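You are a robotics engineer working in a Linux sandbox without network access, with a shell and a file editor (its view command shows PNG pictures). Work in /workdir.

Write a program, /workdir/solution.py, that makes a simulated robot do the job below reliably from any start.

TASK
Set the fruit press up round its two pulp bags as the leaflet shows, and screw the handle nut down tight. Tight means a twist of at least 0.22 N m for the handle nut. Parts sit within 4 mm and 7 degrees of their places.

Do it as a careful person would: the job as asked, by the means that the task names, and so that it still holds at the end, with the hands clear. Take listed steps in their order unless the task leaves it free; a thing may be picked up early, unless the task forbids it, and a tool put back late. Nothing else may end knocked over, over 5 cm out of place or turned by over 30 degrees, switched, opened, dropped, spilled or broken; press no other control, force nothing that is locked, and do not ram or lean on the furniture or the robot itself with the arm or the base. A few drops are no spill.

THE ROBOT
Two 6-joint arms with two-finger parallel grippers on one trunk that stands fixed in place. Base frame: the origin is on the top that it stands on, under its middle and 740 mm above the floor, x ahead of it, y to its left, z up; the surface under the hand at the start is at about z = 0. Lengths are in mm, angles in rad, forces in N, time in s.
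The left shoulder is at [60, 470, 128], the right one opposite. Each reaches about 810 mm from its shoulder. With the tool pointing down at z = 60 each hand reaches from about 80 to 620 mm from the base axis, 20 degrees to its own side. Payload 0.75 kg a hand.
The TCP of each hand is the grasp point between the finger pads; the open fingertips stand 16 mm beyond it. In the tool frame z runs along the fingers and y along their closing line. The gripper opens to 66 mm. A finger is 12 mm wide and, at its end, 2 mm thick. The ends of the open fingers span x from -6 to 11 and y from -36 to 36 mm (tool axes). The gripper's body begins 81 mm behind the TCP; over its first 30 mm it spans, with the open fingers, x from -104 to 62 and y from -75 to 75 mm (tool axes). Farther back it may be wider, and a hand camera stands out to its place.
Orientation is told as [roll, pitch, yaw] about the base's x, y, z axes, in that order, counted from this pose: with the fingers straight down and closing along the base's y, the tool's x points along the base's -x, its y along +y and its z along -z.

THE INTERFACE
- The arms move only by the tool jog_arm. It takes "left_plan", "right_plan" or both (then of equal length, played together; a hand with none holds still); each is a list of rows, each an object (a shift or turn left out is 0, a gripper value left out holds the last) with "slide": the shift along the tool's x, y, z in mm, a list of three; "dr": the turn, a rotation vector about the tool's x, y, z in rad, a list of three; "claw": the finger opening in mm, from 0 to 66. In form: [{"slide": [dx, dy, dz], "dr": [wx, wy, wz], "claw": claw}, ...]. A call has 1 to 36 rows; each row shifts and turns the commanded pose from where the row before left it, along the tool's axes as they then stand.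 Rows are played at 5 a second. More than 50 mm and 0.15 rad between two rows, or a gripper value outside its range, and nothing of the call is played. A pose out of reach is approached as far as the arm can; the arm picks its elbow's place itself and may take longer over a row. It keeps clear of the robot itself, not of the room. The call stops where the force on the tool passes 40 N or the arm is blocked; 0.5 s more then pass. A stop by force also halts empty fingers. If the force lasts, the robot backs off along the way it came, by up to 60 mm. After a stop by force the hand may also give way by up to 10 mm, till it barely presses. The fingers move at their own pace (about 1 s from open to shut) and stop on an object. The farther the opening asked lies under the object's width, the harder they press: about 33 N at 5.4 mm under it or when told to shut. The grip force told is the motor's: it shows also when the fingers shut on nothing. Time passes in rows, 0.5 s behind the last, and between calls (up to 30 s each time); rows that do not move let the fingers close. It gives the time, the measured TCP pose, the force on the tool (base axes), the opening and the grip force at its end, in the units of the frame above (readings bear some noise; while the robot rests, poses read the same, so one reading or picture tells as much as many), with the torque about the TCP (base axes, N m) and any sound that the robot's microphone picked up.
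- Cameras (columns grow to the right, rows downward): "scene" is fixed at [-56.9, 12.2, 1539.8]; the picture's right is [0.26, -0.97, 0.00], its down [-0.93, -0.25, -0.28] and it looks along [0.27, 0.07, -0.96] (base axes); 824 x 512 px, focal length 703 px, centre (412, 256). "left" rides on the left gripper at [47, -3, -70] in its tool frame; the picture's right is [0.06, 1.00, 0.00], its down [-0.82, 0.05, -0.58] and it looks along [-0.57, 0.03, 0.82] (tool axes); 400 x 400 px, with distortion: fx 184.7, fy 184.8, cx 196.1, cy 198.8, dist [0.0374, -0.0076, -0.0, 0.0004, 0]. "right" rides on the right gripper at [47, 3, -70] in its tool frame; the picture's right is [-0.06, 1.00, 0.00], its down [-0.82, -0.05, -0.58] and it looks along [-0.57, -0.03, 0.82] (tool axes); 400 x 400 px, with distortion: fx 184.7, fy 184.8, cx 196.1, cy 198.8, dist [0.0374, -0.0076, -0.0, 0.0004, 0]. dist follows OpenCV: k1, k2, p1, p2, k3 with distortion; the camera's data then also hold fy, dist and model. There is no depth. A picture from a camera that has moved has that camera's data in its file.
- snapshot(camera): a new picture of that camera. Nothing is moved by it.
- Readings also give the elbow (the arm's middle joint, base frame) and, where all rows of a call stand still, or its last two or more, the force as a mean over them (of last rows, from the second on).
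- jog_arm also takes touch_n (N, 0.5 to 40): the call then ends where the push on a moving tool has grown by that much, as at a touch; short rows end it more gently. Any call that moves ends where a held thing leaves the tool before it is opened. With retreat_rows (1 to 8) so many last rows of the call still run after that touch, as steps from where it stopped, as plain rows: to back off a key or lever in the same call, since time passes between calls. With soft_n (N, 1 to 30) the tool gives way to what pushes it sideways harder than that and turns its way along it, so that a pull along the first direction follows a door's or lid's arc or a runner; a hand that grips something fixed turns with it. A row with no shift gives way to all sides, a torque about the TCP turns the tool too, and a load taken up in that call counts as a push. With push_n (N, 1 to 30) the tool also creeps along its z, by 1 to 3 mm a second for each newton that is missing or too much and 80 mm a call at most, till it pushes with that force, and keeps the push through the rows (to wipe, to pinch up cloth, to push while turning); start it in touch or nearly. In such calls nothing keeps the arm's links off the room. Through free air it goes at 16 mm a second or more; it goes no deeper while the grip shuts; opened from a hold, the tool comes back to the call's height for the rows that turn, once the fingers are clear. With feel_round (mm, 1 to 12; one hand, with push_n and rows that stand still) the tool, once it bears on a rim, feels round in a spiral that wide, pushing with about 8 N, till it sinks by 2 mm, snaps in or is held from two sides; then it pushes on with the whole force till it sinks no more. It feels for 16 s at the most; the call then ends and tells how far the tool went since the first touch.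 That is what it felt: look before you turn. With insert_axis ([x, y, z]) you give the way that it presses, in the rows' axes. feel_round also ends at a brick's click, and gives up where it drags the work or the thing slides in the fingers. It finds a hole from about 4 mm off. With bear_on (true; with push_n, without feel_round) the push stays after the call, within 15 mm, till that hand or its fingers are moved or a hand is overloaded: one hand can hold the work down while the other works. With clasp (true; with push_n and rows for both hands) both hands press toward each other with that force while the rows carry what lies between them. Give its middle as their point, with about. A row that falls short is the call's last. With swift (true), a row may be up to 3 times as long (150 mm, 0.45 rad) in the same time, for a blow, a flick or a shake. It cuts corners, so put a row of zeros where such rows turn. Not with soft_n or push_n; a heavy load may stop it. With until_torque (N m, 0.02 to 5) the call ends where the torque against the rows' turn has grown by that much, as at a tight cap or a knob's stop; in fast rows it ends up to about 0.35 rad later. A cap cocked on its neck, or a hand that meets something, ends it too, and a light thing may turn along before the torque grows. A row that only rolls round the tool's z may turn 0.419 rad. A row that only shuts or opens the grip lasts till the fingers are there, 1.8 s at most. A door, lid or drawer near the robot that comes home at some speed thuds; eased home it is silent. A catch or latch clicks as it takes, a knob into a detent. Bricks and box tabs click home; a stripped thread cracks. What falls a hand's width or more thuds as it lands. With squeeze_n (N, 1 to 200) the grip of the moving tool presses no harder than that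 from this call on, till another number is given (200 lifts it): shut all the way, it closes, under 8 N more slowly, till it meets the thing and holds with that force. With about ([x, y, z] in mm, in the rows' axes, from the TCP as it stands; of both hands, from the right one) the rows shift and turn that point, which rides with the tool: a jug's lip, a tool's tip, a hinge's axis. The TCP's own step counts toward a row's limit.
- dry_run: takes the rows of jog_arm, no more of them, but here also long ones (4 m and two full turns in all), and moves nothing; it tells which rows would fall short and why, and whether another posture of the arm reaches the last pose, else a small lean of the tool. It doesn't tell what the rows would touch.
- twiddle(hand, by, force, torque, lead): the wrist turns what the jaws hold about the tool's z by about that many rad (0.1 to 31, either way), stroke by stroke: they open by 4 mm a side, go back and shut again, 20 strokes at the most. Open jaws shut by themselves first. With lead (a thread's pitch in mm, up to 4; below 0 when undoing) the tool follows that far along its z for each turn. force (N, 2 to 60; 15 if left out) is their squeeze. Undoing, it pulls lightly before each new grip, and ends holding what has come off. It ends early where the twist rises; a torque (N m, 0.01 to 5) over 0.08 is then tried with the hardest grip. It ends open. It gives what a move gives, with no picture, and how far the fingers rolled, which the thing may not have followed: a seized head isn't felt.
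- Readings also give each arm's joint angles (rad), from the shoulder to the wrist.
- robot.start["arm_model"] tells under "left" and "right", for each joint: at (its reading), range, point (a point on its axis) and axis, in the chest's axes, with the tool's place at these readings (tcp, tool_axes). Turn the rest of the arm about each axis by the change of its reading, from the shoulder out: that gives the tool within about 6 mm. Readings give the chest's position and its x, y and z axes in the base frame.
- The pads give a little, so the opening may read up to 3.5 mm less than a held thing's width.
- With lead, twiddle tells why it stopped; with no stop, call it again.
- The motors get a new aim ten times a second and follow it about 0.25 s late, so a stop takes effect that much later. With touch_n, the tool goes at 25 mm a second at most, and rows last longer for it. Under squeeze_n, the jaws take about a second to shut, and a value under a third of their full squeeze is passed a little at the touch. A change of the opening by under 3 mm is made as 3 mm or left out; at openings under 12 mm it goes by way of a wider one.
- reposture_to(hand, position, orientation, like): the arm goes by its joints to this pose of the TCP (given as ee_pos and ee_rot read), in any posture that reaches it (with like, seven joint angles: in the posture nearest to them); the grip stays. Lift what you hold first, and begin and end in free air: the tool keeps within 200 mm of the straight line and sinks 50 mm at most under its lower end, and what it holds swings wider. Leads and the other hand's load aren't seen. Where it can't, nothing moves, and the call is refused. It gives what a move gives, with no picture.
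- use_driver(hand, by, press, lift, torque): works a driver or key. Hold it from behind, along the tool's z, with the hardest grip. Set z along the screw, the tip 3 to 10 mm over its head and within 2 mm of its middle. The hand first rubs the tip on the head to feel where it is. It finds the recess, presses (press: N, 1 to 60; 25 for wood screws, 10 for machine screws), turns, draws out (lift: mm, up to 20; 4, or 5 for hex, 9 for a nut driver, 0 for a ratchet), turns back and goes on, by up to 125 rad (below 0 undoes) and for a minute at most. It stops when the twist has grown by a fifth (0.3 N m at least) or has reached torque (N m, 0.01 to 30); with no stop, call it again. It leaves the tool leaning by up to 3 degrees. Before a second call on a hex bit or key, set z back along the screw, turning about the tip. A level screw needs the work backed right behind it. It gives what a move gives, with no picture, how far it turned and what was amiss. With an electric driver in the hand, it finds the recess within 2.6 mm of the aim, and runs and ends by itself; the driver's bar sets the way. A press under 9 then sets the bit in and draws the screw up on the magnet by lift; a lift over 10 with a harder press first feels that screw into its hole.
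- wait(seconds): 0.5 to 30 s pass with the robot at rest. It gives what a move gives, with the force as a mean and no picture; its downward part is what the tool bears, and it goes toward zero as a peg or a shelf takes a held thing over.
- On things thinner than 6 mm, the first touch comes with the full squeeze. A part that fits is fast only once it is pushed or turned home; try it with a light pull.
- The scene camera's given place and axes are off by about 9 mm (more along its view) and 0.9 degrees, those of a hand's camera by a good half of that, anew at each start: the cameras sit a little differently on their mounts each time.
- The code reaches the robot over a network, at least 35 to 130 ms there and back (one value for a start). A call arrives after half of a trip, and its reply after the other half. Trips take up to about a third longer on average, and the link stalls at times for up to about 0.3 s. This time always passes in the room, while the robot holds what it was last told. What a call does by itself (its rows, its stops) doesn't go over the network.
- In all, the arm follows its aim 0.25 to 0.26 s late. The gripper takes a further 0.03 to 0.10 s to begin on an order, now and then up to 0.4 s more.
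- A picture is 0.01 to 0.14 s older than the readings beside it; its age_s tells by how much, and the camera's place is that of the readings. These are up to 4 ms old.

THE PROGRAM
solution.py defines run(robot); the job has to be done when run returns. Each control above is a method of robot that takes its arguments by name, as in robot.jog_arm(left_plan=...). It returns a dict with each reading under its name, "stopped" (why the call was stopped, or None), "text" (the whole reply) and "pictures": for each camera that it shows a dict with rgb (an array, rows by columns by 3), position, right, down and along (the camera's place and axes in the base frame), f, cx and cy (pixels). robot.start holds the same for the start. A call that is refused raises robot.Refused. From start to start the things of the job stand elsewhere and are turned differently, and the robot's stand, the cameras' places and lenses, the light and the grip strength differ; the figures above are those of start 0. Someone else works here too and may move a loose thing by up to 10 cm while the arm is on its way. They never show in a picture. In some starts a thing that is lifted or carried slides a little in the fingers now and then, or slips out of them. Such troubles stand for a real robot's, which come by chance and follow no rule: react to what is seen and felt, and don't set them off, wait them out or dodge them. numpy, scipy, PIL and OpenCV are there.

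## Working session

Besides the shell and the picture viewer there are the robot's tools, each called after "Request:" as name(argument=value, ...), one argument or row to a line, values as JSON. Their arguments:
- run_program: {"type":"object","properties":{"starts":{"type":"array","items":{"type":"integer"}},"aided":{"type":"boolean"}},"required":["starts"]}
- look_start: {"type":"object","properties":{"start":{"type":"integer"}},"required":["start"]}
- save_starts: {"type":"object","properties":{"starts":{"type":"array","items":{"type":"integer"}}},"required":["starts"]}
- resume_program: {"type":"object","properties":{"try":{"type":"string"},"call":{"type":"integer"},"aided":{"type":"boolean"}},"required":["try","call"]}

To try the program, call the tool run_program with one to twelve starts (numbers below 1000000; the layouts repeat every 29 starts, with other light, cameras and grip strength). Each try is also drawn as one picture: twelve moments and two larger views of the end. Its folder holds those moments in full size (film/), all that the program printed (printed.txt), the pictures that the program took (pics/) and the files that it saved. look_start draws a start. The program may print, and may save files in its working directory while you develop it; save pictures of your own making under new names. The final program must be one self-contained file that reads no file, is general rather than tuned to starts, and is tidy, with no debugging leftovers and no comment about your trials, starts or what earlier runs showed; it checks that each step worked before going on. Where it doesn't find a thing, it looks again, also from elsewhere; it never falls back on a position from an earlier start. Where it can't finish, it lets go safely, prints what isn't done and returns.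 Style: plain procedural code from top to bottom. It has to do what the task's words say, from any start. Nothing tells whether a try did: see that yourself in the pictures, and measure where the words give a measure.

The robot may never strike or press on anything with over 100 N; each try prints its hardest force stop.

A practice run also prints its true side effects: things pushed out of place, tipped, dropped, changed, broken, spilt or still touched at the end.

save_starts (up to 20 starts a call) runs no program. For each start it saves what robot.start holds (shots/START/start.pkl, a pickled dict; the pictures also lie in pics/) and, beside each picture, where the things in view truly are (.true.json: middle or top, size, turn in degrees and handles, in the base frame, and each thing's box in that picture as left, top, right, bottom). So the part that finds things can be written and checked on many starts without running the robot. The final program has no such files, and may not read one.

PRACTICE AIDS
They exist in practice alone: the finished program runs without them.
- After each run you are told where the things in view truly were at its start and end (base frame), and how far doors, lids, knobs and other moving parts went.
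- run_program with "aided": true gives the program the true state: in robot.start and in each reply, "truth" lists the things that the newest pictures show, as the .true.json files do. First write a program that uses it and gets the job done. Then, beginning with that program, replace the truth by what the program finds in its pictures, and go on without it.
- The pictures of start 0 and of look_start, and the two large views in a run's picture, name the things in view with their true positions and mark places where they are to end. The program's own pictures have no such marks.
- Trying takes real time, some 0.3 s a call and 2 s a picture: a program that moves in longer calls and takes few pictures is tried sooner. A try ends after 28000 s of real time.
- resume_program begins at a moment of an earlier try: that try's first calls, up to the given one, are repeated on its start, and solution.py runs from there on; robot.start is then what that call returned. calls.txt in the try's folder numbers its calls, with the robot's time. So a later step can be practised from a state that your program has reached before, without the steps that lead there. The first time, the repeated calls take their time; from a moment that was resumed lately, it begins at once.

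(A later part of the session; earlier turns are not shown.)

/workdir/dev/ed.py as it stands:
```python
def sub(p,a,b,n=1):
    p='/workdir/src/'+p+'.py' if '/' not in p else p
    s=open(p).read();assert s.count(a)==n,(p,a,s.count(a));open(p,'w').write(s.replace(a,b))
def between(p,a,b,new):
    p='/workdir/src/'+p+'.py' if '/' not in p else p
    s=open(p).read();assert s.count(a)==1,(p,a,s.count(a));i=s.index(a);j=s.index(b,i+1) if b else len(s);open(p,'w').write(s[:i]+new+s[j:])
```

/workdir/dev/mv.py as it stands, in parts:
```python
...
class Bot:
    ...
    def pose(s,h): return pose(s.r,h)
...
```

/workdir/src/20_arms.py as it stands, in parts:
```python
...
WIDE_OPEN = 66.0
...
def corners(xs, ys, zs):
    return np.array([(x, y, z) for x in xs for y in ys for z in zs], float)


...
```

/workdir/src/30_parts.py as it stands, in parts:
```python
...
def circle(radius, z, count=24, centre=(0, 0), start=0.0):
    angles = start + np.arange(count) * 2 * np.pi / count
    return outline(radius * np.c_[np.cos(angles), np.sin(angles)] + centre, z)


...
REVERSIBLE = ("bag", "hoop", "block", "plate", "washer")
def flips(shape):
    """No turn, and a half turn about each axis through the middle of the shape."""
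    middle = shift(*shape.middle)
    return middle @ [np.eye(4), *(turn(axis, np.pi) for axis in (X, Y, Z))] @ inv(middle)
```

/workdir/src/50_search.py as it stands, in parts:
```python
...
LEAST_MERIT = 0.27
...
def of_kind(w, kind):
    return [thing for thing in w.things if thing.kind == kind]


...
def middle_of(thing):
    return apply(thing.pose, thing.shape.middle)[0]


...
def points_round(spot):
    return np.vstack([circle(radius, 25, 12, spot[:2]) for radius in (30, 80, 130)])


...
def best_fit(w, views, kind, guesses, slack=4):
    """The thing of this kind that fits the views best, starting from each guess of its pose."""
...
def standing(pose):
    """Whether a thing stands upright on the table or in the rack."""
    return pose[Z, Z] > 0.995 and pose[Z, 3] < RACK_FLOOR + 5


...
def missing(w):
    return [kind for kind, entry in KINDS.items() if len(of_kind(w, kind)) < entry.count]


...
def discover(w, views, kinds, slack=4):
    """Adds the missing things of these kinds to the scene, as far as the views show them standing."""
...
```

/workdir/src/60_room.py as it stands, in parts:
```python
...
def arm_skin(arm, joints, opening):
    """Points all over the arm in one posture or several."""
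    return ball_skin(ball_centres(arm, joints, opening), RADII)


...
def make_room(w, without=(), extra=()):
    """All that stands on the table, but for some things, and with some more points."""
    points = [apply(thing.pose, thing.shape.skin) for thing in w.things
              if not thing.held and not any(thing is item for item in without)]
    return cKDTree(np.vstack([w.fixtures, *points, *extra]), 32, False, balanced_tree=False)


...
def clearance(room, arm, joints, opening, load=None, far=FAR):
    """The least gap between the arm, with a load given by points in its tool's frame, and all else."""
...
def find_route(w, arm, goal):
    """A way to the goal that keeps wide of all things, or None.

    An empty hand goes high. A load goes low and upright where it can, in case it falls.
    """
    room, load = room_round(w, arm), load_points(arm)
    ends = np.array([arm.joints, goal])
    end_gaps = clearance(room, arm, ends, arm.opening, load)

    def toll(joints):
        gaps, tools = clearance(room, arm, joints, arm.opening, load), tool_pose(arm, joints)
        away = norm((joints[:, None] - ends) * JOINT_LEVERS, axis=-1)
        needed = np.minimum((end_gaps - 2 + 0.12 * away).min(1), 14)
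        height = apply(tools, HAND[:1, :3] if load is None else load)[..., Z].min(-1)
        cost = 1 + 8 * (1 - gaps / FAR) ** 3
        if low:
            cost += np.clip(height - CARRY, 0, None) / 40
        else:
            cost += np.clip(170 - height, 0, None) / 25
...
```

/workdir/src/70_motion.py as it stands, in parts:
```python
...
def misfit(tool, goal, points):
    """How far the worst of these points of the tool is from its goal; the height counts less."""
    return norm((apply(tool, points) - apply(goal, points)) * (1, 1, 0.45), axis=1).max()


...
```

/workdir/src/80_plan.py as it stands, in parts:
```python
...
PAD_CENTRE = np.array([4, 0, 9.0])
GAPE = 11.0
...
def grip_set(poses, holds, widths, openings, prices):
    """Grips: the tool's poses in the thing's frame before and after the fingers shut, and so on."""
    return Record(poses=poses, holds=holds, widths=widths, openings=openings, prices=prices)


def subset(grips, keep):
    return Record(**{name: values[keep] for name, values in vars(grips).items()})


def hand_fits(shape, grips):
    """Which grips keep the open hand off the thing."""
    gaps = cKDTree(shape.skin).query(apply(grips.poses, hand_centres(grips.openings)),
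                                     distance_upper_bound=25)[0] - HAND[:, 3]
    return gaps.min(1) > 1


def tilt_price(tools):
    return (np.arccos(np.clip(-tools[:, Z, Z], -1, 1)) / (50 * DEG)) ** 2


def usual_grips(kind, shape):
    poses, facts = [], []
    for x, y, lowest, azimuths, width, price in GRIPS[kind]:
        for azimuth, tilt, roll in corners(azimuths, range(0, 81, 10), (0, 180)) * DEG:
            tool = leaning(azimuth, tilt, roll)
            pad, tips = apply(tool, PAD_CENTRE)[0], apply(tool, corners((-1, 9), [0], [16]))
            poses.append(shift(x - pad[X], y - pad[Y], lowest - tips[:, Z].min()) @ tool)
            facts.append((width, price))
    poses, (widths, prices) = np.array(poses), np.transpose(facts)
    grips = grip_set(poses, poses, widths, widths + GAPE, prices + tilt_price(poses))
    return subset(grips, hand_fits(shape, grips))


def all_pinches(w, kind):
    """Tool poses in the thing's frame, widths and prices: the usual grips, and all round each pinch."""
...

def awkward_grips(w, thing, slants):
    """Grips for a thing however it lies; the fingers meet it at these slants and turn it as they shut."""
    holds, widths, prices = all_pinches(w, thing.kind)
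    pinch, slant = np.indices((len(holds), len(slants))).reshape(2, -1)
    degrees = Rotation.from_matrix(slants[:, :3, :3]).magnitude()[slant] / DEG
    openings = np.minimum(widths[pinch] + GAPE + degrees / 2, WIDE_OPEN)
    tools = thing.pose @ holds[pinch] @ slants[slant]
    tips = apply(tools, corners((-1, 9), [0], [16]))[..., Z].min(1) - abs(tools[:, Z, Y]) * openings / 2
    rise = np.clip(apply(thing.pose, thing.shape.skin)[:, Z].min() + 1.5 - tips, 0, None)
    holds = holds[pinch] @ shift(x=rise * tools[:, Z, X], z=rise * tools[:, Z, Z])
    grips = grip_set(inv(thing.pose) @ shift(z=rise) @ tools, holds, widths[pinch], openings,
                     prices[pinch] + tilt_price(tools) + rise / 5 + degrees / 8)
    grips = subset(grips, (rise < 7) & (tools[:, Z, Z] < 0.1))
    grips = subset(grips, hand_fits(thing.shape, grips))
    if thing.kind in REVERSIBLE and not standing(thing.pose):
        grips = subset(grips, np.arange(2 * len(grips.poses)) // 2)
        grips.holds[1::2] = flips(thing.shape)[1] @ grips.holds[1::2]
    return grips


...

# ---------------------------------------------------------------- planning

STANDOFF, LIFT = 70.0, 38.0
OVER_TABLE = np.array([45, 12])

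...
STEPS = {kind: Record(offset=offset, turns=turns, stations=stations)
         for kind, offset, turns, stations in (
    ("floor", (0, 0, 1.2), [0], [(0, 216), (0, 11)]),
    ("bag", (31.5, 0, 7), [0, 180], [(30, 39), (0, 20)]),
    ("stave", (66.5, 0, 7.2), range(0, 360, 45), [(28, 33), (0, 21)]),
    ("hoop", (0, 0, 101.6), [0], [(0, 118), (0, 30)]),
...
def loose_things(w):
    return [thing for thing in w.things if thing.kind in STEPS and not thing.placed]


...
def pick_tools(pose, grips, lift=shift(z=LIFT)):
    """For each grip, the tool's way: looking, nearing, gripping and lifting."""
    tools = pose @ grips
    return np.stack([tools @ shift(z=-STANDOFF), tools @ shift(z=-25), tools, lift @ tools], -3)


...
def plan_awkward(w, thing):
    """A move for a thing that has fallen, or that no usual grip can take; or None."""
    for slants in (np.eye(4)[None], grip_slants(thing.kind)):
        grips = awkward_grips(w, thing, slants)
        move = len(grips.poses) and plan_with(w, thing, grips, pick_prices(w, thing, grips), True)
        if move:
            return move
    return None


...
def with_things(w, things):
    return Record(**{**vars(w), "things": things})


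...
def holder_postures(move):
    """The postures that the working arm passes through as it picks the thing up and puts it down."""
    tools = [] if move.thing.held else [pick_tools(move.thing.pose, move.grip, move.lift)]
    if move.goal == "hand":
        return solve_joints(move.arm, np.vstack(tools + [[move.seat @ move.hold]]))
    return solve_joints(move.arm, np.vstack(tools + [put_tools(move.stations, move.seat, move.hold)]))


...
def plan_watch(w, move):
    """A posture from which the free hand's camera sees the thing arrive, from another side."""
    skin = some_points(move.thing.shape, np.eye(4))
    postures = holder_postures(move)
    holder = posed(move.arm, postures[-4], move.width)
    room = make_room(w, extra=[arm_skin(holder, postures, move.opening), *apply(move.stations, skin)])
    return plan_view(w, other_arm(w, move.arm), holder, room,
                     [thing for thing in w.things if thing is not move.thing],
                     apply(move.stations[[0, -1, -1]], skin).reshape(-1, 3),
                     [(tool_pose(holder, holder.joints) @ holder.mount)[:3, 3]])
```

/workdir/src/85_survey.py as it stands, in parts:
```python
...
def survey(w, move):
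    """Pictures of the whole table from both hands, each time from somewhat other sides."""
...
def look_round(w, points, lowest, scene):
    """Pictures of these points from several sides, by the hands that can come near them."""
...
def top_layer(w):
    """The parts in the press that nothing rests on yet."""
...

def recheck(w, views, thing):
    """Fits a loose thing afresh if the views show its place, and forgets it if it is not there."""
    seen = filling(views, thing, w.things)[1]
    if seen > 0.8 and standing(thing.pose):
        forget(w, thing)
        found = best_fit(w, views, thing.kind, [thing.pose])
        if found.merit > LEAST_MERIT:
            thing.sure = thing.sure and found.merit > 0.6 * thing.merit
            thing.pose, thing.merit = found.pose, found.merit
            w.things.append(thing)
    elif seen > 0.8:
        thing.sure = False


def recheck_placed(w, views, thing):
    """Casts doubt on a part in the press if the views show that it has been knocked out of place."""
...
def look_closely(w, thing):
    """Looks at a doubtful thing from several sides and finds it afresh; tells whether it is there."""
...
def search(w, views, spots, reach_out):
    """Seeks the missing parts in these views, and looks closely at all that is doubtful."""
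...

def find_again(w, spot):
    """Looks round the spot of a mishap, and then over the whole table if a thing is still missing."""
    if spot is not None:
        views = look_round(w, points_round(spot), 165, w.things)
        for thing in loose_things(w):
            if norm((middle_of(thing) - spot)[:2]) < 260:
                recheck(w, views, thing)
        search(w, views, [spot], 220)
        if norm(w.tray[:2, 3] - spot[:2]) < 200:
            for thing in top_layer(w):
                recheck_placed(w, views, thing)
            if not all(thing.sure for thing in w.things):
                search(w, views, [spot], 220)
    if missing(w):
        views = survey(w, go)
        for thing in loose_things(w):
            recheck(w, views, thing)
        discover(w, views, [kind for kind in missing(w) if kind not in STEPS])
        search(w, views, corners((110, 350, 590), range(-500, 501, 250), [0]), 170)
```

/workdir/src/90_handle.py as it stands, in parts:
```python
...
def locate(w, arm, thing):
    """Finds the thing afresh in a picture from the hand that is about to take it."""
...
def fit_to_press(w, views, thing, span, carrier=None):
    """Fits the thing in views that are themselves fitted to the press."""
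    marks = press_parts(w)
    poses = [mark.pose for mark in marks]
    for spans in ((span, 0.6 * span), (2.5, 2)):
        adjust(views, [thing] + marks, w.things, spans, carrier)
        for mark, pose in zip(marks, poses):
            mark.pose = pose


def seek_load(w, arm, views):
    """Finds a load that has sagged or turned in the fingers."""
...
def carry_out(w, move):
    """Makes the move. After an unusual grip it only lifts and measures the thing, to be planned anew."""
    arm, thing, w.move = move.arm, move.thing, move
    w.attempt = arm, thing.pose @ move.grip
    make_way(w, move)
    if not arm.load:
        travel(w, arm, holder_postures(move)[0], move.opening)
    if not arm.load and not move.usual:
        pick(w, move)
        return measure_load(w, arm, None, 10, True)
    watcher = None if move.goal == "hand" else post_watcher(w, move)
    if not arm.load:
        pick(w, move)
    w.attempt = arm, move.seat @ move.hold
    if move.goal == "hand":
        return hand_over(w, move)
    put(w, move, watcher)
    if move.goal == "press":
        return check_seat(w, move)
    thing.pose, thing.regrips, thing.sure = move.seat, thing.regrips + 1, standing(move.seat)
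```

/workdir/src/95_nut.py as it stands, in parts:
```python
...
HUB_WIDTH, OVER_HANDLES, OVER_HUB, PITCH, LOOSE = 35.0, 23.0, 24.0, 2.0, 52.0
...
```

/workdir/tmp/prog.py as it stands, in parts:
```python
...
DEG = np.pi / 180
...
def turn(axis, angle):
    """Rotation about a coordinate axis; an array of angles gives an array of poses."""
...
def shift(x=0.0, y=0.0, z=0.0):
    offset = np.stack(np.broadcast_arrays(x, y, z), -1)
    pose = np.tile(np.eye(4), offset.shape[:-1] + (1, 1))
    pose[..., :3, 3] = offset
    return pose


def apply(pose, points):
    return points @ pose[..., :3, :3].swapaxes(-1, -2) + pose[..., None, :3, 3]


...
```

```bash
cd /workdir; cat src/95_nut.py src/99_run.py; cat dev/trailer.py; cat dev/hooks.py 2>/dev/null; cat tmp/x3.py
```

```text
# ---------------------------------------------------------------- screwing the nut down

HUB_WIDTH, OVER_HANDLES, OVER_HUB, PITCH, LOOSE = 35.0, 23.0, 24.0, 2.0, 52.0
NOTCH = 5 * DEG
# Twists in N m, as the motors tell them: the one aimed at, and the least that is taken as tight.
TIGHT, TIGHT_ENOUGH = 0.45, 0.36


def hub_grip(tilt, roll):
    """A tool pose that holds the nut's hub above its handles, in the nut's frame."""
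    tool = leaning(0, tilt, roll)
    pad, tips = apply(tool, PAD_CENTRE + (0, 0, 3))[0], apply(tool, corners((-1, 9), [0], [16]))
    return shift(-pad[X], -pad[Y], OVER_HANDLES - tips[:, Z].min()) @ tool


def hub_tools(w, wrench, azimuths, heights):
    return w.tray @ turn(Z, azimuths) @ shift(z=heights) @ wrench.grip


def plan_strokes(w, nut):
    """The arm, grip and falling azimuths that give a long, easy stroke round the spindle."""
    room, best, choice = make_room(w, [nut]), 0, None
    heights = height_over(nut, w.tray) + np.array([-14, OVER_HUB - 5])
    for arm in w.arms:
        ahead = inv(w.tray) @ arm.stand
        azimuths = np.arctan2(-ahead[Y, 3], -ahead[X, 3]) + NOTCH * np.arange(15, -16, -1)
        for tilt, roll in corners(range(10, 61, 5), (0, 180), [0])[:, :2] * DEG:
            wrench = Record(arm=arm, grip=hub_grip(tilt, roll))
            tools = hub_tools(w, wrench, azimuths[:, None], heights)
            easy = rate(room, arm, tools, np.full(len(tools), LOOSE), None) < 3
            span = min(np.argmin(np.r_[half, False]) for half in (easy[15:], easy[15::-1])) - 1
            if span * np.cos(tilt) > best:
                best, choice = span * np.cos(tilt), wrench
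                wrench.azimuths = azimuths[15 - span:16 + span]
    if choice is None:
        raise RuntimeError("no hand can turn the nut")
    return choice


def hub_azimuth(w, wrench):
    """The azimuth that the hand has got to."""
    middle = wrench.azimuths.mean()
    return middle + wrap(heading(inv(w.tray) @ wrench.arm.tool @ inv(wrench.grip)) - middle)


def grip_hub(w, wrench, nut):
    """Looks how far down the nut is, and takes its hub at the beginning of a stroke."""
    arm = wrench.arm
    nut.placed, nut.doubt = False, spread(0.5, 0.5, 1.5, 1, 1, 10)
    fit_to_press(w, [look(w, arm)], nut, 6)
    nut.placed = True
    settle(w, arm, hub_tools(w, wrench, wrench.azimuths[0], height_over(nut, w.tray)), 1.6)
    set_fingers(w, arm, 0, squeeze_n=200)
    if abs(arm.opening - HUB_WIDTH) > 4:
        raise RuntimeError("the grip on the nut's hub missed")


def turn_hub(w, wrench, nut, azimuths, pace, **options):
    """Turns the nut through these azimuths, bearing lightly on it; tells whether the twist rose."""
    arm, start = wrench.arm, hub_azimuth(w, wrench)
    heights = height_over(nut, w.tray) - 1.5 + PITCH * (azimuths - start) / (2 * np.pi)
    stop = drive(w, arm, solve_joints(arm, hub_tools(w, wrench, azimuths, heights)), pace, **options)
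    turned = hub_azimuth(w, wrench) - start
    nut.pose = nut.pose @ turn(Z, turned) @ shift(z=PITCH * turned / (2 * np.pi))
    return bool(stop) or arm.torque[Z] > 0.2


def tighten(w, wrench):
    """Turns on in small steps until the nut is tight; returns the greatest twist."""
    arm, peak = wrench.arm, 0.0
    for _ in range(14):
        glide(w, arm, w.tray @ turn(Z, -3.5 * DEG) @ inv(w.tray) @ arm.tool, 8)
        peak = max(peak, arm.torque[Z])
        if peak > TIGHT or (peak > TIGHT_ENOUGH and arm.torque[Z] < peak - 0.1):
            break
    return peak


def swing_back(w, wrench, nut):
    """Lets go of the hub and takes the open fingers back over the handles."""
    set_fingers(w, wrench.arm, LOOSE)
    azimuths = np.linspace(hub_azimuth(w, wrench), wrench.azimuths[0], 25)[1:]
    heights = height_over(nut, w.tray) + np.minimum(6, 1.5 * np.minimum(range(2, 26), range(23, -1, -1)))
    drive(w, wrench.arm, solve_joints(wrench.arm, hub_tools(w, wrench, azimuths, heights)), 44)


def screw_down(w):
    """Runs the nut down to the washer stroke by stroke, and tightens it."""
    nut, washer = of_kind(w, "nut")[0], of_kind(w, "washer")[0]
    wrench, w.attempt = plan_strokes(w, nut), None
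    arm, snug = wrench.arm, False
    first = hub_tools(w, wrench, wrench.azimuths[0], height_over(nut, w.tray))
    travel(w, other_arm(w, arm), PARKED)
    travel(w, arm, solve_joints(arm, shift(z=OVER_HUB) @ first), LOOSE)
    glide(w, arm, first, 7)
    for _ in range(40):
        grip_hub(w, wrench, nut)
        gap = height_over(nut, washer.pose) - washer.shape.high[Z]
        if snug and tighten(w, wrench) > TIGHT_ENOUGH:
            set_fingers(w, arm, LOOSE)
            glide(w, arm, shift(z=OVER_HUB + 6) @ arm.tool, 7)
            if gap > 3:
                raise RuntimeError("the nut binds before it is down")
            return
        snug = not snug and turn_hub(w, wrench, nut, wrench.azimuths[1:], 44 if gap > 2.2 else 26,
                                     until_torque=0.25 if gap > 2.2 else 0.15)
        swing_back(w, wrench, nut)
    raise RuntimeError("the nut does not get tight")


# ---------------------------------------------------------------- the job

def holders(w):
    return [arm for arm in w.arms if arm.load]


def back_out(w, arm):
    """Lifts a load that has not found its place clear of it."""
    move, thing = w.move, arm.load
    if move.stations is not None and norm(thing.pose[:2, 3] - move.seat[:2, 3]) < 15:
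        for station in move.stations[::-1]:
            if height_over(thing, station) < 0:
                glide(w, arm, station @ inv(arm.grip), 5)
    elif apply(thing.pose, thing.shape.skin)[:, Z].min() < LIFT / 2:
        glide(w, arm, shift(z=LIFT) @ arm.tool, 8)


def free_hands(w):
    """Draws the hands back from whatever they are close to, and sets down what they hold."""
    for arm in w.arms:
        if arm.load:
            back_out(w, arm)
            measure_load(w, arm, None, 10, True)
        elif finger_gap(w, arm) < 12:
            let_go(w, arm, min(max(arm.opening + GAPE, 20), WIDE_OPEN))
    for _ in range(3):
        for arm in holders(w):
            move = plan_held(w, arm, False)
            if not move:
                raise RuntimeError(f"there is no way to set a {arm.load.kind} down")
            carry_out(w, move)


def work_on(w, spot):
    """Carries on with the job after a mishap at this spot, to its end or to the next mishap."""
    free_hands(w)
    find_again(w, spot)
    for _ in range(80):
        if not next_kind(w):
            return screw_down(w)
        w.attempt, w.last_spot, move = None, None, plan_move(w)
        if not move:
            for thing in of_kind(w, next_kind(w)):
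                thing.sure = thing.placed or thing.held
            raise RuntimeError(f"a {next_kind(w)} is not to be found or not to be reached")
        carry_out(w, move)
    raise RuntimeError("the work does not get on")


def assemble(w):
    """Does the job, trying again after mishaps as long as that gets it further; tells if it is done."""
    placed, fruitless, spot = 0, 0, None
    while fruitless < 10:
        try:
            work_on(w, spot)
            return True
        except (RuntimeError, w.robot.Refused) as mishap:
            print(f"Mishap: {mishap}.")
        spot, now = w.last_spot, sum(thing.placed for thing in w.things)
        placed, fruitless = max(placed, now), 1 if now > placed else fruitless + 1
        for arm in w.arms:
            arm.failures = arm.failures[-6:] if fruitless > 1 else []
        if w.attempt:
            w.attempt[0].failures.append(w.attempt[1])
        w.attempt = None
    return False


def withdraw(w):
    """Leaves the hands empty and clear of the press."""
    try:
        free_hands(w)
        for arm in w.arms:
            go(w, arm, PARKED)
    except (RuntimeError, w.robot.Refused) as mishap:
        print(f"The hands could not withdraw: {mishap}.")


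def run(robot):
    w = make_world(robot)
    rise_from_start(w)
    while not w.things and w.surveys < 3:
        map_table(w, survey(w, swing))
    if w.things and assemble(w):
        print("The press is set up and its nut is tight.")
    else:
        left = [kind for kind in STEPS
                if sum(thing.placed for thing in of_kind(w, kind)) < KINDS[kind].count]
        print(f"Not done: {''.join(f'placing the {kind}, ' for kind in left)}tightening the nut.")
    withdraw(w)


# ================================================================ DEV ONLY
import pickle as _pk, time as _tm, os as _os, traceback as _tb, sys as _sys
np.set_printoptions(precision=2, suppress=True, linewidth=220)
_D = Record(calls=0, time=0.0, cpu0=_tm.process_time(), log=None, n=0)


def say(*a):
    print(f"[{_D.calls} {_D.time:.0f}s]", *a, flush=True)


class _Proxy:
    def __init__(s, robot):
        s.r, s.start, s.Refused = robot, robot.start, getattr(robot, "Refused", Exception)
        s.put("start", {}, robot.start)

    def put(s, name, kw, reply):
        _D.time = reply.get("time", _D.time)
        if _D.log is None:
            return
        r = dict(reply)
        r["pictures"] = {c: dict(p, rgb=cv2.imencode(".png", np.asarray(p["rgb"], np.uint8))[1])
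                         for c, p in (r.get("pictures") or {}).items()}
        _pk.dump((name, kw, r), _D.log); _D.log.flush()

    def __getattr__(s, name):
        def call(**kw):
            reply = getattr(s.r, name)(**kw)
            _D.calls += 1
            s.put(name, kw, reply)
            return reply
        return call


class _Pickler(_pk.Pickler):
    def persistent_id(s, o):
        return next((k for k, v in s.shapes.items() if v is o), None) if isinstance(o, Record) else None


def save_state(w, tag):
    if _D.log is not None:
        with open(f"state_{tag}.pkl", "wb") as f:
            p = _Pickler(f)
            p.shapes = w.shapes
            p.dump({k: v for k, v in vars(w).items() if k not in ("robot", "shapes", "grips", "fixtures")})


def load_state(path, robot=None):
    if not hasattr(_D, "shapes"):
        _D.shapes = {k: e.make() for k, e in KINDS.items()}
        _D.grips, _D.fixtures = {k: usual_grips(k, _D.shapes[k]) for k in GRIPS}, fixtures()
    u = _pk.Unpickler(open(path, "rb") if isinstance(path, str) else __import__("io").BytesIO(path))
    u.persistent_load = _D.shapes.get
    w = Record(**{"attempt": None, "last_spot": None, "surveys": 1, "move": None, **u.load()}, robot=robot, fixtures=_D.fixtures, shapes=_D.shapes, grips=_D.grips)
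    for t in w.things + ([w.move.thing] if w.move else []):
        t.shape, t.sure = w.shapes[t.kind], getattr(t, "sure", True)
    for a in w.arms:
        a.failures = getattr(a, "failures", [])
    return w


def _hook(name, after=None, before=None):
    if name not in globals():
        return
    f = globals()[name]

    def g(*a, **k):
        if before:
            before(*a, **k)
        r = f(*a, **k)
        if after:
            after(r, *a, **k)
        return r
    globals()[name] = g


_hook("map_table", lambda r, w, v: say("map", len(w.things), "cpu %.0f" % (_tm.process_time() - _D.cpu0),
      " ".join("%s %.2f" % (t.kind[:2], t.merit) for t in w.things if t.merit < 0.4)))
#HOOKS
_run = run


def run(robot, record=True):
    _D.log = open("log.pkl", "wb") if record else None
    try:
        _run(_Proxy(robot))
    except Exception:
        say("CRASH", _tb.format_exc()[-600:])
    say("END cpu %.0f" % (_tm.process_time() - _D.cpu0), "MB", __import__("resource").getrusage(0).ru_maxrss // 1024)
_T = Record(f=None)


def tr(*a):
    if _T.f is None:
        _T.f = open("trace.txt", "w") if _D.log else _sys.stdout
    print(f"[{_D.calls} {_D.time:.0f}]", *a, file=_T.f, flush=True)


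def _d(a, b):
    s = pose_step(inv(a) @ b)
    return "(%.1f %.1f %.1f | %.1f %.1f %.1f)" % (*s[:3], *(s[3:] / DEG))


def _p(t):
    return "%s %.2f at %s up %s" % (t.kind, t.merit, middle_of(t).round(), t.pose[2, :3].round(2)) if t else None


def _plan0(w):
    _D.n += 1
    save_state(w, "%02d_%s_c%d" % (_D.n, next_kind(w), _D.calls))


def _plan1(w, m):
    tr("==== MOVE", _D.n, m.thing.kind, m.arm.name, m.goal, "usual" if m.usual else "held" if m.arm.load else "AWKWARD slant %.0f" % min(norm(pose_step(inv(m.grip) @ f @ m.hold)[3:]) / DEG for f in flips(m.thing.shape)),
       "tilt %.0f/%.0f w %.0f" % (np.arccos(-(m.thing.pose @ m.grip)[2, 2]) / DEG, np.arccos(-(m.seat @ m.hold)[2, 2]) / DEG, m.width), "from", middle_of(m.thing).round(), "to", m.seat[:3, 3].round(),
       "lift", m.lift[:3, 3].round(), "cpu %.0f" % (_tm.process_time() - _D.cpu0))


_hook("plan_move", None, _plan0)
_hook("carry_out", None, _plan1)
_hook("locate", lambda r, w, a, t: tr("locate", _d(_T.p, t.pose), "merit %.2f" % t.merit),
      lambda w, a, t: setattr(_T, "p", t.pose))
_hook("fit_to_press", lambda r, w, v, t, s, c=None: tr("fit" if c else "CHECK", _d(_T.p, t.pose), "sup %.2f n %d" % (t.support, t.points_seen),
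      "views", *["%.2f/%d" % (x.support, x.points_seen) + _d(tool_pose(x.arm, x.joints) @ x.arm.mount, x.pose) for x in v]),
      lambda w, v, t, s, c=None: setattr(_T, "p", t.pose))
_hook("check_seat", lambda r, w, m: tr("seated", _d(m.seat, m.thing.pose)))
_hook("settle", lambda r, w, a, tool, *p: tr("settle %d calls" % (_D.calls - _T.c), "%.1f" % r),
      lambda *a: setattr(_T, "c", _D.calls))
_hook("glide", lambda r, w, a, tool, *p: tr("   glide %.0f" % norm((_T.g - tool)[:3, 3]), "err", ((a.tool @ inv(tool) @ _T.f0(a, tool)) - _T.f0(a, tool))[:3, 3].round(1), "F", a.force, "Tz %.2f" % a.torque[2]),
      lambda w, a, *p: setattr(_T, "g", a.tool))
_T.f0 = lambda a, tool: tool @ a.grip if a.load else tool
_hook("set_fingers", lambda r, w, a, o, **k: tr("fingers", a.name, o, "->", a.opening))
_hook("go", lambda r, w, a, g, *o: tr("travel", r, a.name, "err %.1f" % norm((a.tool - tool_pose(a, g))[:3, 3])))
_hook("find_route", lambda r, *a: tr("   route", None if r is None else "%d pts mingap %.0f" % (len(r[1]), r[1].min())))
_hook("lower", lambda r, w, a, seat: tr("lower", r, _d(seat, a.load.pose)))
_hook("jiggle", lambda r, w, a: tr("jiggle z", a.load.pose[2, 3].round(1)))

_hook("work_on", None, lambda w, s: (tr("RECOVER", s, _sys.last_mishap), save_state(w, "rec_c%d" % _D.calls)))
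_sys.last_mishap = None
_print = print


def print(*a, **k):
    if str(a[0]).startswith("Mishap"):
        _sys.last_mishap = a[0][:70]
        a = ("[%d]" % _D.calls, a[0][8:80])
    _print(*a, **k)


_hook("screw_down", None, lambda w: (tr("==== SCREW"), save_state(w, "screw_c%d" % _D.calls)))
_hook("grip_hub", lambda r, w, wr, nut: tr("hub h %.1f" % height_over(nut, w.tray), "sup %.2f" % nut.support))
_hook("turn_hub", lambda r, w, wr, *a, **k: tr("stroke", r, "az %.0f" % ((hub_azimuth(w, wr) - wr.azimuths[0]) / DEG), "T", wr.arm.torque, "F", wr.arm.force))
_hook("tighten", lambda r, w, wr: say("tighten %.2f" % r))
_hook("jog", lambda r, *a, **k: r and tr("STOP", r))
_hook("seek_load", lambda r, w, a, v: tr("seek_load", _d(shift(*PAD_CENTRE), inv(a.tool) @ a.load.pose @ inv(a.grip) @ shift(*PAD_CENTRE))))
_hook("filling", lambda r, v, t, s: _sys._getframe(2).f_code.co_name in ("check_seat", "recheck_placed") and tr("fill %.2f %.1f" % r))
_hook("seek", lambda r, w, v, k, s, *a: tr("SEEK", k, len(v), "views", len(s), "spots:", _p(r), "cpu %.0f" % (_tm.process_time() - _D.cpu0)))
_hook("recheck", lambda r, w, v, t: (not t.sure or not any(t is x for x in w.things)) and tr("RECHECK", _p(t), "doubted" if any(t is x for x in w.things) else "gone"))
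_hook("recheck_placed", lambda r, w, v, t: t.placed or tr("UNPLACED", _p(t)))
_hook("look_closely", lambda r, w, t: tr("CLOSELY", r, r and w.things[-1].placed), lambda w, t: save_state(w, "close_c%d" % _D.calls))
_hook("survey", None, lambda w, m: tr("SURVEY missing", missing(w)))

class _Done(Exception):
    pass


def plan_fetch(w):
    if all(standing(t.pose) for t in loose_things(w)) and not missing(w):
        raise _Done


def plan_standing(w, t):
    return None


_work = work_on


def work_on(w, spot):
    if w.first:
        w.first = False
        raise RuntimeError("dropped")
    return _work(w, spot)


def run(robot):
    w = make_world(robot)
    rise_from_start(w)
    map_table(w, survey(w, swing))
    seed = int(abs(robot.start["left_ee_pos"][0]) * 10 + abs(robot.start["right_ee_pos"][1]) * 10)
    rng = np.random.default_rng(seed)
    kinds = ["bag", rng.choice(["nut", "nut", "block"]), "stave", rng.choice(["bag", "board", "plate", "hoop", "washer", "floor"])]
    for n, kind in enumerate(kinds):
        kind = str(kind)
        things = [t for t in of_kind(w, kind) if not t.placed]
        usual = w.grips[kind]
        c = things and cheapest(np.array([pick_prices(w, t, usual) for t in things]))
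        if not c: continue
        i, a, g = c[0]
        move = w.move = make_move(w, things[i], usual, a, g, things[i].pose, None, "hand")
        arm, thing = move.arm, move.thing
        try:
            travel(w, other_arm(w, arm), PARKED)
            travel(w, arm, holder_postures(move)[0], move.opening)
            pick(w, move)
            room = room_round(w, arm)
            mode = rng.choice(["flip", "side", "press", "heap"], p=[.3, .5, .1, .1])
            if kind == "stave": mode = rng.choice(["press", "side", "side"])
            spots = free_spots(thing.shape, np.eye(4), room)[0][::18, :3, 3]
            spots = spots[(abs(spots[:, 1]) < 300) & (spots[:, 0] < 520)]
            goal = arm.joints
            for trial in range(3000):
                p = spots[rng.integers(len(spots))].copy()
                if mode == "press": p = w.tray[:3, 3] + [*(70 * unit(rng.normal(size=2))), 40]
                if mode == "heap":
                    o = [t for t in w.things if t.kind in ("board", "block", "plate", "hoop", "floor") and t is not thing]
                    p = middle_of(o[rng.integers(len(o))]) + [*rng.normal(size=2) * 25, 10]
                ang = {"flip": 180, "side": 90}.get(mode, rng.uniform(0, 60)) + rng.normal() * (10 + trial / 100)
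                R = turn(Z, rng.uniform(0, 7)) @ turn(X, ang * DEG) @ turn(Z, rng.uniform(0, 7)) @ shift(*-thing.shape.middle)
                pose = shift(p[0], p[1], p[2] + rng.uniform(5, 30 + trial / 20) - apply(R, thing.shape.skin)[:, Z].min()) @ R
                q = reach(arm, pose @ inv(arm.grip))
                if np.isfinite(q).all() and strain(q) + burden(arm, q, kind) < 2 and clearance(room, arm, q, arm.opening, load_points(arm)) > 14:
                    goal = q
                    break
            travel(w, arm, goal)
            arm.load = None
            forget(w, thing)
            set_fingers(w, arm, 66)
            say("DROP", kind, mode, middle_of(thing).round())
            tr("######## DROP", kind, mode)
        except RuntimeError as e:
            say("early mishap", e)
        w.first = True
        try:
            assemble(w)
            say("GAVE UP", kind)
            return
        except _Done:
            say("RESCUED", kind)
```

```bash
cd /workdir; ls -t tmp/*.py | head -30 | tr '\n' ' '; grep -l load_state tmp/*.py dev/*.py | tr '\n' ' '; ls runs | tail -9; ls runs/019_start12 | head -40 | tr '\n' ' '; cat tmp/a4.py; cat dev/ed.py; nproc
```

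```text
tmp/prog_0.py tmp/a6.py tmp/boat.py tmp/a5.py tmp/x3.py tmp/a4.py tmp/a3.py tmp/summ.py tmp/v8.py tmp/a2.py tmp/a1.py tmp/v3.py tmp/y6.py tmp/z1.py tmp/z3.py tmp/z2.py tmp/e2.py tmp/y5.py tmp/y4.py tmp/x2.py tmp/e1.py tmp/y3.py tmp/y2.py tmp/y1.py tmp/e.py tmp/x1.py tmp/w6.py tmp/w8.py tmp/w7.py tmp/w5.py tmp/a1.py tmp/a2.py tmp/a4.py tmp/a5.py tmp/a6.py tmp/prog_0.py tmp/v3.py tmp/v8.py tmp/x1.py dev/cases.py dev/logs.py dev/trailer.py 018_start9
019_start10
019_start11
019_start12
019_start13
019_start2
019_start22
019_start5
019_start8
calls.txt film film.png log.pkl pics printed.txt solution.py state_01_floor_c93.pkl state_02_floor_c132.pkl state_03_floor_c173.pkl state_04_floor_c213.pkl state_05_floor_c252.pkl state_06_floor_c292.pkl state_07_floor_c300.pkl state_08_floor_c336.pkl state_09_floor_c377.pkl state_10_floor_c415.pkl state_close_c116.pkl state_close_c156.pkl state_close_c197.pkl state_close_c236.pkl state_close_c276.pkl state_close_c320.pkl state_close_c360.pkl state_close_c399.pkl state_close_c77.pkl state_rec_c100.pkl state_rec_c138.pkl state_rec_c180.pkl state_rec_c220.pkl state_rec_c260.pkl state_rec_c302.pkl state_rec_c343.pkl state_rec_c383.pkl state_rec_c61.pkl trace.txt import sys;sys.path.insert(0,'tmp')
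from v8 import *
from v3 import desc
prog.tr=lambda *a:out.append(' '.join(map(str,a)))
import os,resource
def attach(w,s=0):
    f=Fake(s);w.robot=f
    for a in w.arms:
        a.load=None;set_joints(a,PARKED);f.M[a.name]=tool_pose(a.told,a.joints);f.mount[a.name]=a.told.mount
    f.jog_arm();return f
if __name__=='__main__':
  for k in map(int,sys.argv[1:]):
    if not os.path.exists(f'bench/drop{k}.pkl'): continue
    w=load_state(f'bench/drop{k}.pkl');f=attach(w);t=w.things[-1];t0=time.time();o=[]
    if standing(t.pose): continue
    try:
      for i in range(6):
        if standing(t.pose) and not t.held or t.placed: break
        m=plan_move(w)
        if not m or m.thing is not t: o.append('NOPLAN');break
        o.append(desc(w,m));carry_out(w,m)
    except RuntimeError as e: o.append('MISHAP '+str(e))
    print(k,t.kind,'placed',sum(x.placed for x in w.things),'%.0fs'%(time.time()-t0),resource.getrusage(0).ru_maxrss//1024,*o,flush=True)
def sub(p,a,b,n=1):
    p='/workdir/src/'+p+'.py' if '/' not in p else p
    s=open(p).read();assert s.count(a)==n,(p,a,s.count(a));open(p,'w').write(s.replace(a,b))
def between(p,a,b,new):
    p='/workdir/src/'+p+'.py' if '/' not in p else p
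    s=open(p).read();assert s.count(a)==1,(p,a,s.count(a));i=s.index(a);j=s.index(b,i+1) if b else len(s);open(p,'w').write(s[:i]+new+s[j:])
2
```

```bash
cd /workdir; cp -r src tmp/src_bak6; cat > tmp/e3.py <<'EOF'
import sys;sys.path.insert(0,'dev')
from ed import *
# 1 watcher vs holder
sub('80_plan',"    tools = [] if move.thing.held else [pick_tools(move.thing.pose, move.grip, move.lift)]\n",
"    tools = [[move.arm.tool] if move.thing.held else pick_tools(move.thing.pose, move.grip, move.lift)]\n")
sub('80_plan',"    room = make_room(w, extra=[arm_skin(holder, postures, move.opening), *apply(move.stations, skin)])\n",
"    room = make_room(w, extra=[arm_skin(holder, postures, move.opening), apply(move.thing.pose, skin),\n                               *apply(move.stations, skin)])\n")
sub('60_room',"    end_gaps = clearance(room, arm, ends, arm.opening, load)\n","    end_gaps = clearance(room, arm, ends, arm.opening, load)\n    if end_gaps[1] < -6:\n        return None\n")
# 2 press pushed
sub('85_survey','def recheck(w, views, thing):','''def follow_press(w, views):
    """Moves the press in the scene if the views show it pushed aside; tells whether they do."""
    base = of_kind(w, "base")[0]
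    guesses = shift(*corners((0, -12, 12), (0, -12, 12), [0]).T) @ base.pose
    found = best_fit(with_things(w, [thing for thing in w.things if thing is not base]),
                     views, "base", guesses)
    if found.merit < LEAST_MERIT or misfit(found.pose, base.pose, circle(100, 50)) < 3.5:
        return False
    push = found.pose @ inv(base.pose)
    w.tray = push @ w.tray
    for thing in w.things:
        if thing is base or thing.placed:
            thing.pose = push @ thing.pose
    return True


def recheck(w, views, thing):''')
between('85_survey','def find_again(w, spot):',None,'''def find_again(w, spot):
    """Looks round the spot of a mishap, and then over the whole table if a thing is still missing."""
    if spot is not None:
        views = look_round(w, points_round(spot), 165, w.things)
        at_press = norm(w.tray[:2, 3] - spot[:2]) < 200
        if at_press:
            follow_press(w, views)
        for thing in loose_things(w):
            if norm((middle_of(thing) - spot)[:2]) < 260:
                recheck(w, views, thing)
        search(w, views, [spot], 220)
        for thing in top_layer(w) if at_press else []:
            recheck_placed(w, views, thing)
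        if not all(thing.sure for thing in w.things):
            search(w, views, [spot], 220)
    for thing in loose_things(w):
        if not thing.sure:
            look_closely(w, thing)
    if missing(w):
        views = survey(w, go)
        for thing in loose_things(w):
            recheck(w, views, thing)
        discover(w, views, [kind for kind in missing(w) if kind not in STEPS])
        search(w, views, corners((110, 350, 590), range(-500, 501, 250), [0]), 170)
''')
sub('90_handle','''        for mark, pose in zip(marks, poses):
            mark.pose = pose
''','''        for mark, pose in zip(marks, poses):
            mark.pose = pose
    if len(views) > 1 and max(view.support for view in views) < 0.25 and follow_press(w, views):
        raise RuntimeError("the press has been pushed aside")
''')
# 3 check table put-downs
sub('90_handle',"    thing.pose, thing.regrips, thing.sure = move.seat, thing.regrips + 1, standing(move.seat)",
"    thing.pose, thing.regrips, thing.sure = move.seat, thing.regrips + 1, standing(move.seat)\n    return locate(w, arm, thing)")
# 4 boats
between('80_plan','def awkward_grips(w, thing, slants):','\n\n\n# ---------------------------------------------------------------- planning','''def fit_for_use(thing, grips):
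    """Those grips that keep the hand off the thing; one that lies may be stood up either way round."""
    grips = subset(grips, hand_fits(thing.shape, grips))
    if thing.kind in REVERSIBLE and not standing(thing.pose):
        grips = subset(grips, np.arange(2 * len(grips.poses)) // 2)
        grips.holds[1::2] = flips(thing.shape)[1] @ grips.holds[1::2]
    return grips


def awkward_grips(w, thing, slants):
    """Grips for a thing however it lies; the fingers meet it at these slants and turn it as they shut."""
    holds, widths, prices = all_pinches(w, thing.kind)
    pinch, slant = np.indices((len(holds), len(slants))).reshape(2, -1)
    degrees = Rotation.from_matrix(slants[:, :3, :3]).magnitude()[slant] / DEG
    openings = np.minimum(widths[pinch] + GAPE + degrees / 2, WIDE_OPEN)
    tools = thing.pose @ holds[pinch] @ slants[slant]
    rise = np.clip(apply(thing.pose, thing.shape.skin)[:, Z].min() + 1.5 - tip_heights(tools, openings), 0, None)
    holds = holds[pinch] @ shift(x=rise * tools[:, Z, X], z=rise * tools[:, Z, Z])
    grips = grip_set(inv(thing.pose) @ shift(z=rise) @ tools, holds, widths[pinch], openings,
                     prices[pinch] + tilt_price(tools) + rise / 5 + degrees / 8)
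    return fit_for_use(thing, subset(grips, (rise < 7) & (tools[:, Z, Z] < 0.1)))


def grip_slants():
    """Turns of the tool away from a grip, about its pads."""
    pivots = [(Z, angle) for angle in range(8, 49, 8)] + [(X, angle) for angle in (12, 24)]
    return np.array([shift(*PAD_CENTRE) @ turn(axis, sense * angle * DEG) @ shift(*(0, aside, 0) - PAD_CENTRE)
                     for axis, angle in pivots for sense in (1, -1) for aside in (-7, 0, 7)])


def rocking_grips(bag):
    """Grips for a bag on its round back: one finger goes under its side, the other rocks it onto that one."""
    hull, poses, holds, prices = shift(-31), [], [], []
    lowest = apply(bag.pose, bag.shape.skin)[:, Z].min()
    for side, tilt, roll in corners((1, -1), (40, 43, 46), (0, 180)):
        rock = shift(y=7 * side) @ hull @ turn(Z, -side * (90 - tilt) * DEG) @ inv(hull)
        for skew, along, _ in corners(range(-30, 31, 10), (-10, 0, 10), [0]):
            hold = (shift(0.2, 0, 46 + along) @ turn(X, (skew - 90 * side) * DEG)
                    @ turn(Z, (90 + roll) * DEG) @ shift(*-PAD_CENTRE))
            tool = bag.pose @ rock @ hold
            hold = hold @ shift(z=(lowest + 1 - tip_heights(tool, WIDE_OPEN)) / tool[Z, Z])
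            poses.append(rock @ hold)
            holds.append(hold)
            prices.append(abs(tilt - 42) / 4 + (skew / 15) ** 2 + abs(along) / 10)
    widths = np.full(len(poses), 41.0)
    return fit_for_use(bag, grip_set(np.array(poses), np.array(holds), widths,
                                     np.full_like(widths, WIDE_OPEN), np.array(prices)))''')
sub('80_plan','def usual_grips(kind, shape):','''def tip_heights(tools, openings):
    """How high the lower fingertip is."""
    return apply(tools, corners((-1, 9), [0], [16]))[..., Z].min(-1) - abs(tools[..., Z, Y]) * openings / 2


def usual_grips(kind, shape):''')
sub('80_plan','''            pad, tips = apply(tool, PAD_CENTRE)[0], apply(tool, corners((-1, 9), [0], [16]))
            poses.append(shift(x - pad[X], y - pad[Y], lowest - tips[:, Z].min()) @ tool)
''','''            pad = apply(tool, PAD_CENTRE)[0]
            poses.append(shift(x - pad[X], y - pad[Y], lowest - tip_heights(tool, 0)) @ tool)
''')
sub('95_nut','''    pad, tips = apply(tool, PAD_CENTRE + (0, 0, 3))[0], apply(tool, corners((-1, 9), [0], [16]))
    return shift(-pad[X], -pad[Y], OVER_HANDLES - tips[:, Z].min()) @ tool
''','''    pad = apply(tool, PAD_CENTRE + (0, 0, 3))[0]
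    return shift(-pad[X], -pad[Y], OVER_HANDLES - tip_heights(tool, 0)) @ tool
''')
sub('80_plan','''    for slants in (np.eye(4)[None], grip_slants(thing.kind)):
        grips = awkward_grips(w, thing, slants)
''','''    for slants in (np.eye(4)[None], grip_slants()):
        on_its_back = thing.kind == "bag" and thing.pose[Z, X] < -0.95 and len(slants) > 1
        grips = rocking_grips(thing) if on_its_back else awkward_grips(w, thing, slants)
''')
EOF
python tmp/e3.py; cat tmp/x1.py | head -30; cat dev/logs.py | head -40; grep -n "bag" runs/019_start{12,13,2}/printed.txt | head -20
```

```text
def nutlook(w, nut, arm):
    nut.doubt = spread(1, 1, 3, 2, 2, 8)
    nut.placed = False
    fit_to_press(w, [look(w, a) for a in w.arms], nut, 6)
    tr("NUT", _d(w.tray, nut.pose), "h %.1f" % height_over(nut, w.tray))

def run(robot):
    w = load_state("/workdir/runs/014_start14/state_25_washer_c1011.pkl", robot)
    take_readings(w, robot.start)
    carry_out(w, plan_move(w, "washer"))
    move = plan_move(w, "nut")
    carry_out(w, move)
    nut = move.thing
    wr = plan_strokes(w, nut); arm = wr.arm; az = wr.azimuths
    tr("wrench", arm.name, "tilt", np.arccos(-wr.grip[2, 2]) / DEG, az[[0, -1]] / DEG)
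    travel(w, arm, solve_joints(arm, hub_tools(w, wr, az[0], height_over(nut, w.tray) + 22)), 46)
    done = False
    for stroke in range(16):
        nutlook(w, nut, arm)
        h = height_over(nut, w.tray)
        tool = hub_tools(w, wr, az[0], h)
        glide(w, arm, tool, 5)
        settle(w, arm, tool, 1.2)
        set_fingers(w, arm, 0, squeeze_n=200)
        a0 = heading(inv(w.tray) @ arm.tool @ inv(wr.grip)); step = 6 if h > 187 else 2
        prev = hub_tools(w, wr, az[0], h)
        for k in range(step, len(az), step):
            tools = hub_tools(w, wr, az[k - step:k + 1], h - PITCH * NOTCH / (2 * np.pi) * np.arange(k - step, k + 1) - np.minimum(np.arange(k - step, k + 1), 3) / 2)
            keep = arm.joints
from surv import *
def readlog(d,pics=False):
    f=open(glob.glob(f'/workdir/runs/{d}/log.pkl')[0],'rb');L=[]
    while True:
        try: n,kw,r=pickle.load(f)
        except EOFError: return L
        if pics:
            for p in r['pictures'].values(): p['rgb']=cv2.imdecode(p['rgb'],1)
        L.append((n,kw,r))
def lags(d):
    L=readlog(d);out={}
    for h,s in (('left',-1),('right',1)):
        a=Record(sense=s,stand=shift(60,-470.*s,128),offsets=np.zeros(6));aim=rp(L[0][2],h);R=[]
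        for i,(n,kw,r) in enumerate(L):
            if n!='jog_arm': continue
            path=[aim]
            for row in kw.get(h+'_plan',[]):
                aim=aim@step_pose(np.r_[row.get('slide',[0]*3),row.get('dr',[0]*3)]);path.append(aim)
            if r['stopped']: break
            R.append(Record(i=i,t=r['time'],moved=h+'_plan' in kw,c=solve_joints(a,np.array(path)),q=solve_joints(a,rp(r,h)),F=np.array(r[h+'_ft_force']),w=r[h+'_grip_width'],gf=r[h+'_gripper_force'],aim=aim,M=rp(r,h)))
        out[h]=R
    return out
def world_from(L):
    return make_world(Record(start=L[0][2]))
def views_from(w,L,idx=None):
    V=[]
    for i,(n,kw,r) in enumerate(L):
        if 'left_ee_pos' in r: take_readings(w,r)
        if n=='snapshot' and (idx is None or i in idx) and kw['camera']!='scene':
            a=w.arms[kw['camera']=='right'];v=make_view(w,a,r['pictures'][a.name]);v.i=i;V.append(v)
    return V
def state(d,n):
    return load_state(glob.glob(f'/workdir/runs/{d}/state_{n:02d}_*')[0],None)
runs/019_start12/printed.txt:2:[61 177s] DROP bag side [ 131. -127.   81.]
runs/019_start12/printed.txt:4:[100] the grip on a bag missed.
runs/019_start12/printed.txt:5:[138] a bag slipped out of the right hand.
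runs/019_start12/printed.txt:6:[180] the grip on a bag missed.
runs/019_start12/printed.txt:7:[220] the grip on a bag missed.
runs/019_start12/printed.txt:8:[260] a bag slipped out of the right hand.
runs/019_start12/printed.txt:9:[302] a bag slipped out of the right hand.
runs/019_start12/printed.txt:10:[343] the grip on a bag missed.
runs/019_start12/printed.txt:11:[383] a bag slipped out of the right hand.
runs/019_start12/printed.txt:12:[422] a bag slipped out of the right hand.
runs/019_start12/printed.txt:13:[422 1249s] GAVE UP bag
runs/019_start13/printed.txt:2:[63 179s] DROP bag flip [ 453. -225.  205.]
runs/019_start13/printed.txt:4:[107] the grip on a bag missed.
runs/019_start13/printed.txt:5:[150] the grip on a bag missed.
runs/019_start13/printed.txt:6:[193] the grip on a bag missed.
runs/019_start13/printed.txt:8:[282] a bag slipped out of the right hand.
runs/019_start13/printed.txt:9:[437] a bag slipped out of the right hand.
runs/019_start13/printed.txt:10:[484] a bag slipped out of the right hand.
runs/019_start13/printed.txt:11:[543] the grip on a bag missed.
runs/019_start13/printed.txt:12:[588] a bag slipped out of the right hand.
```

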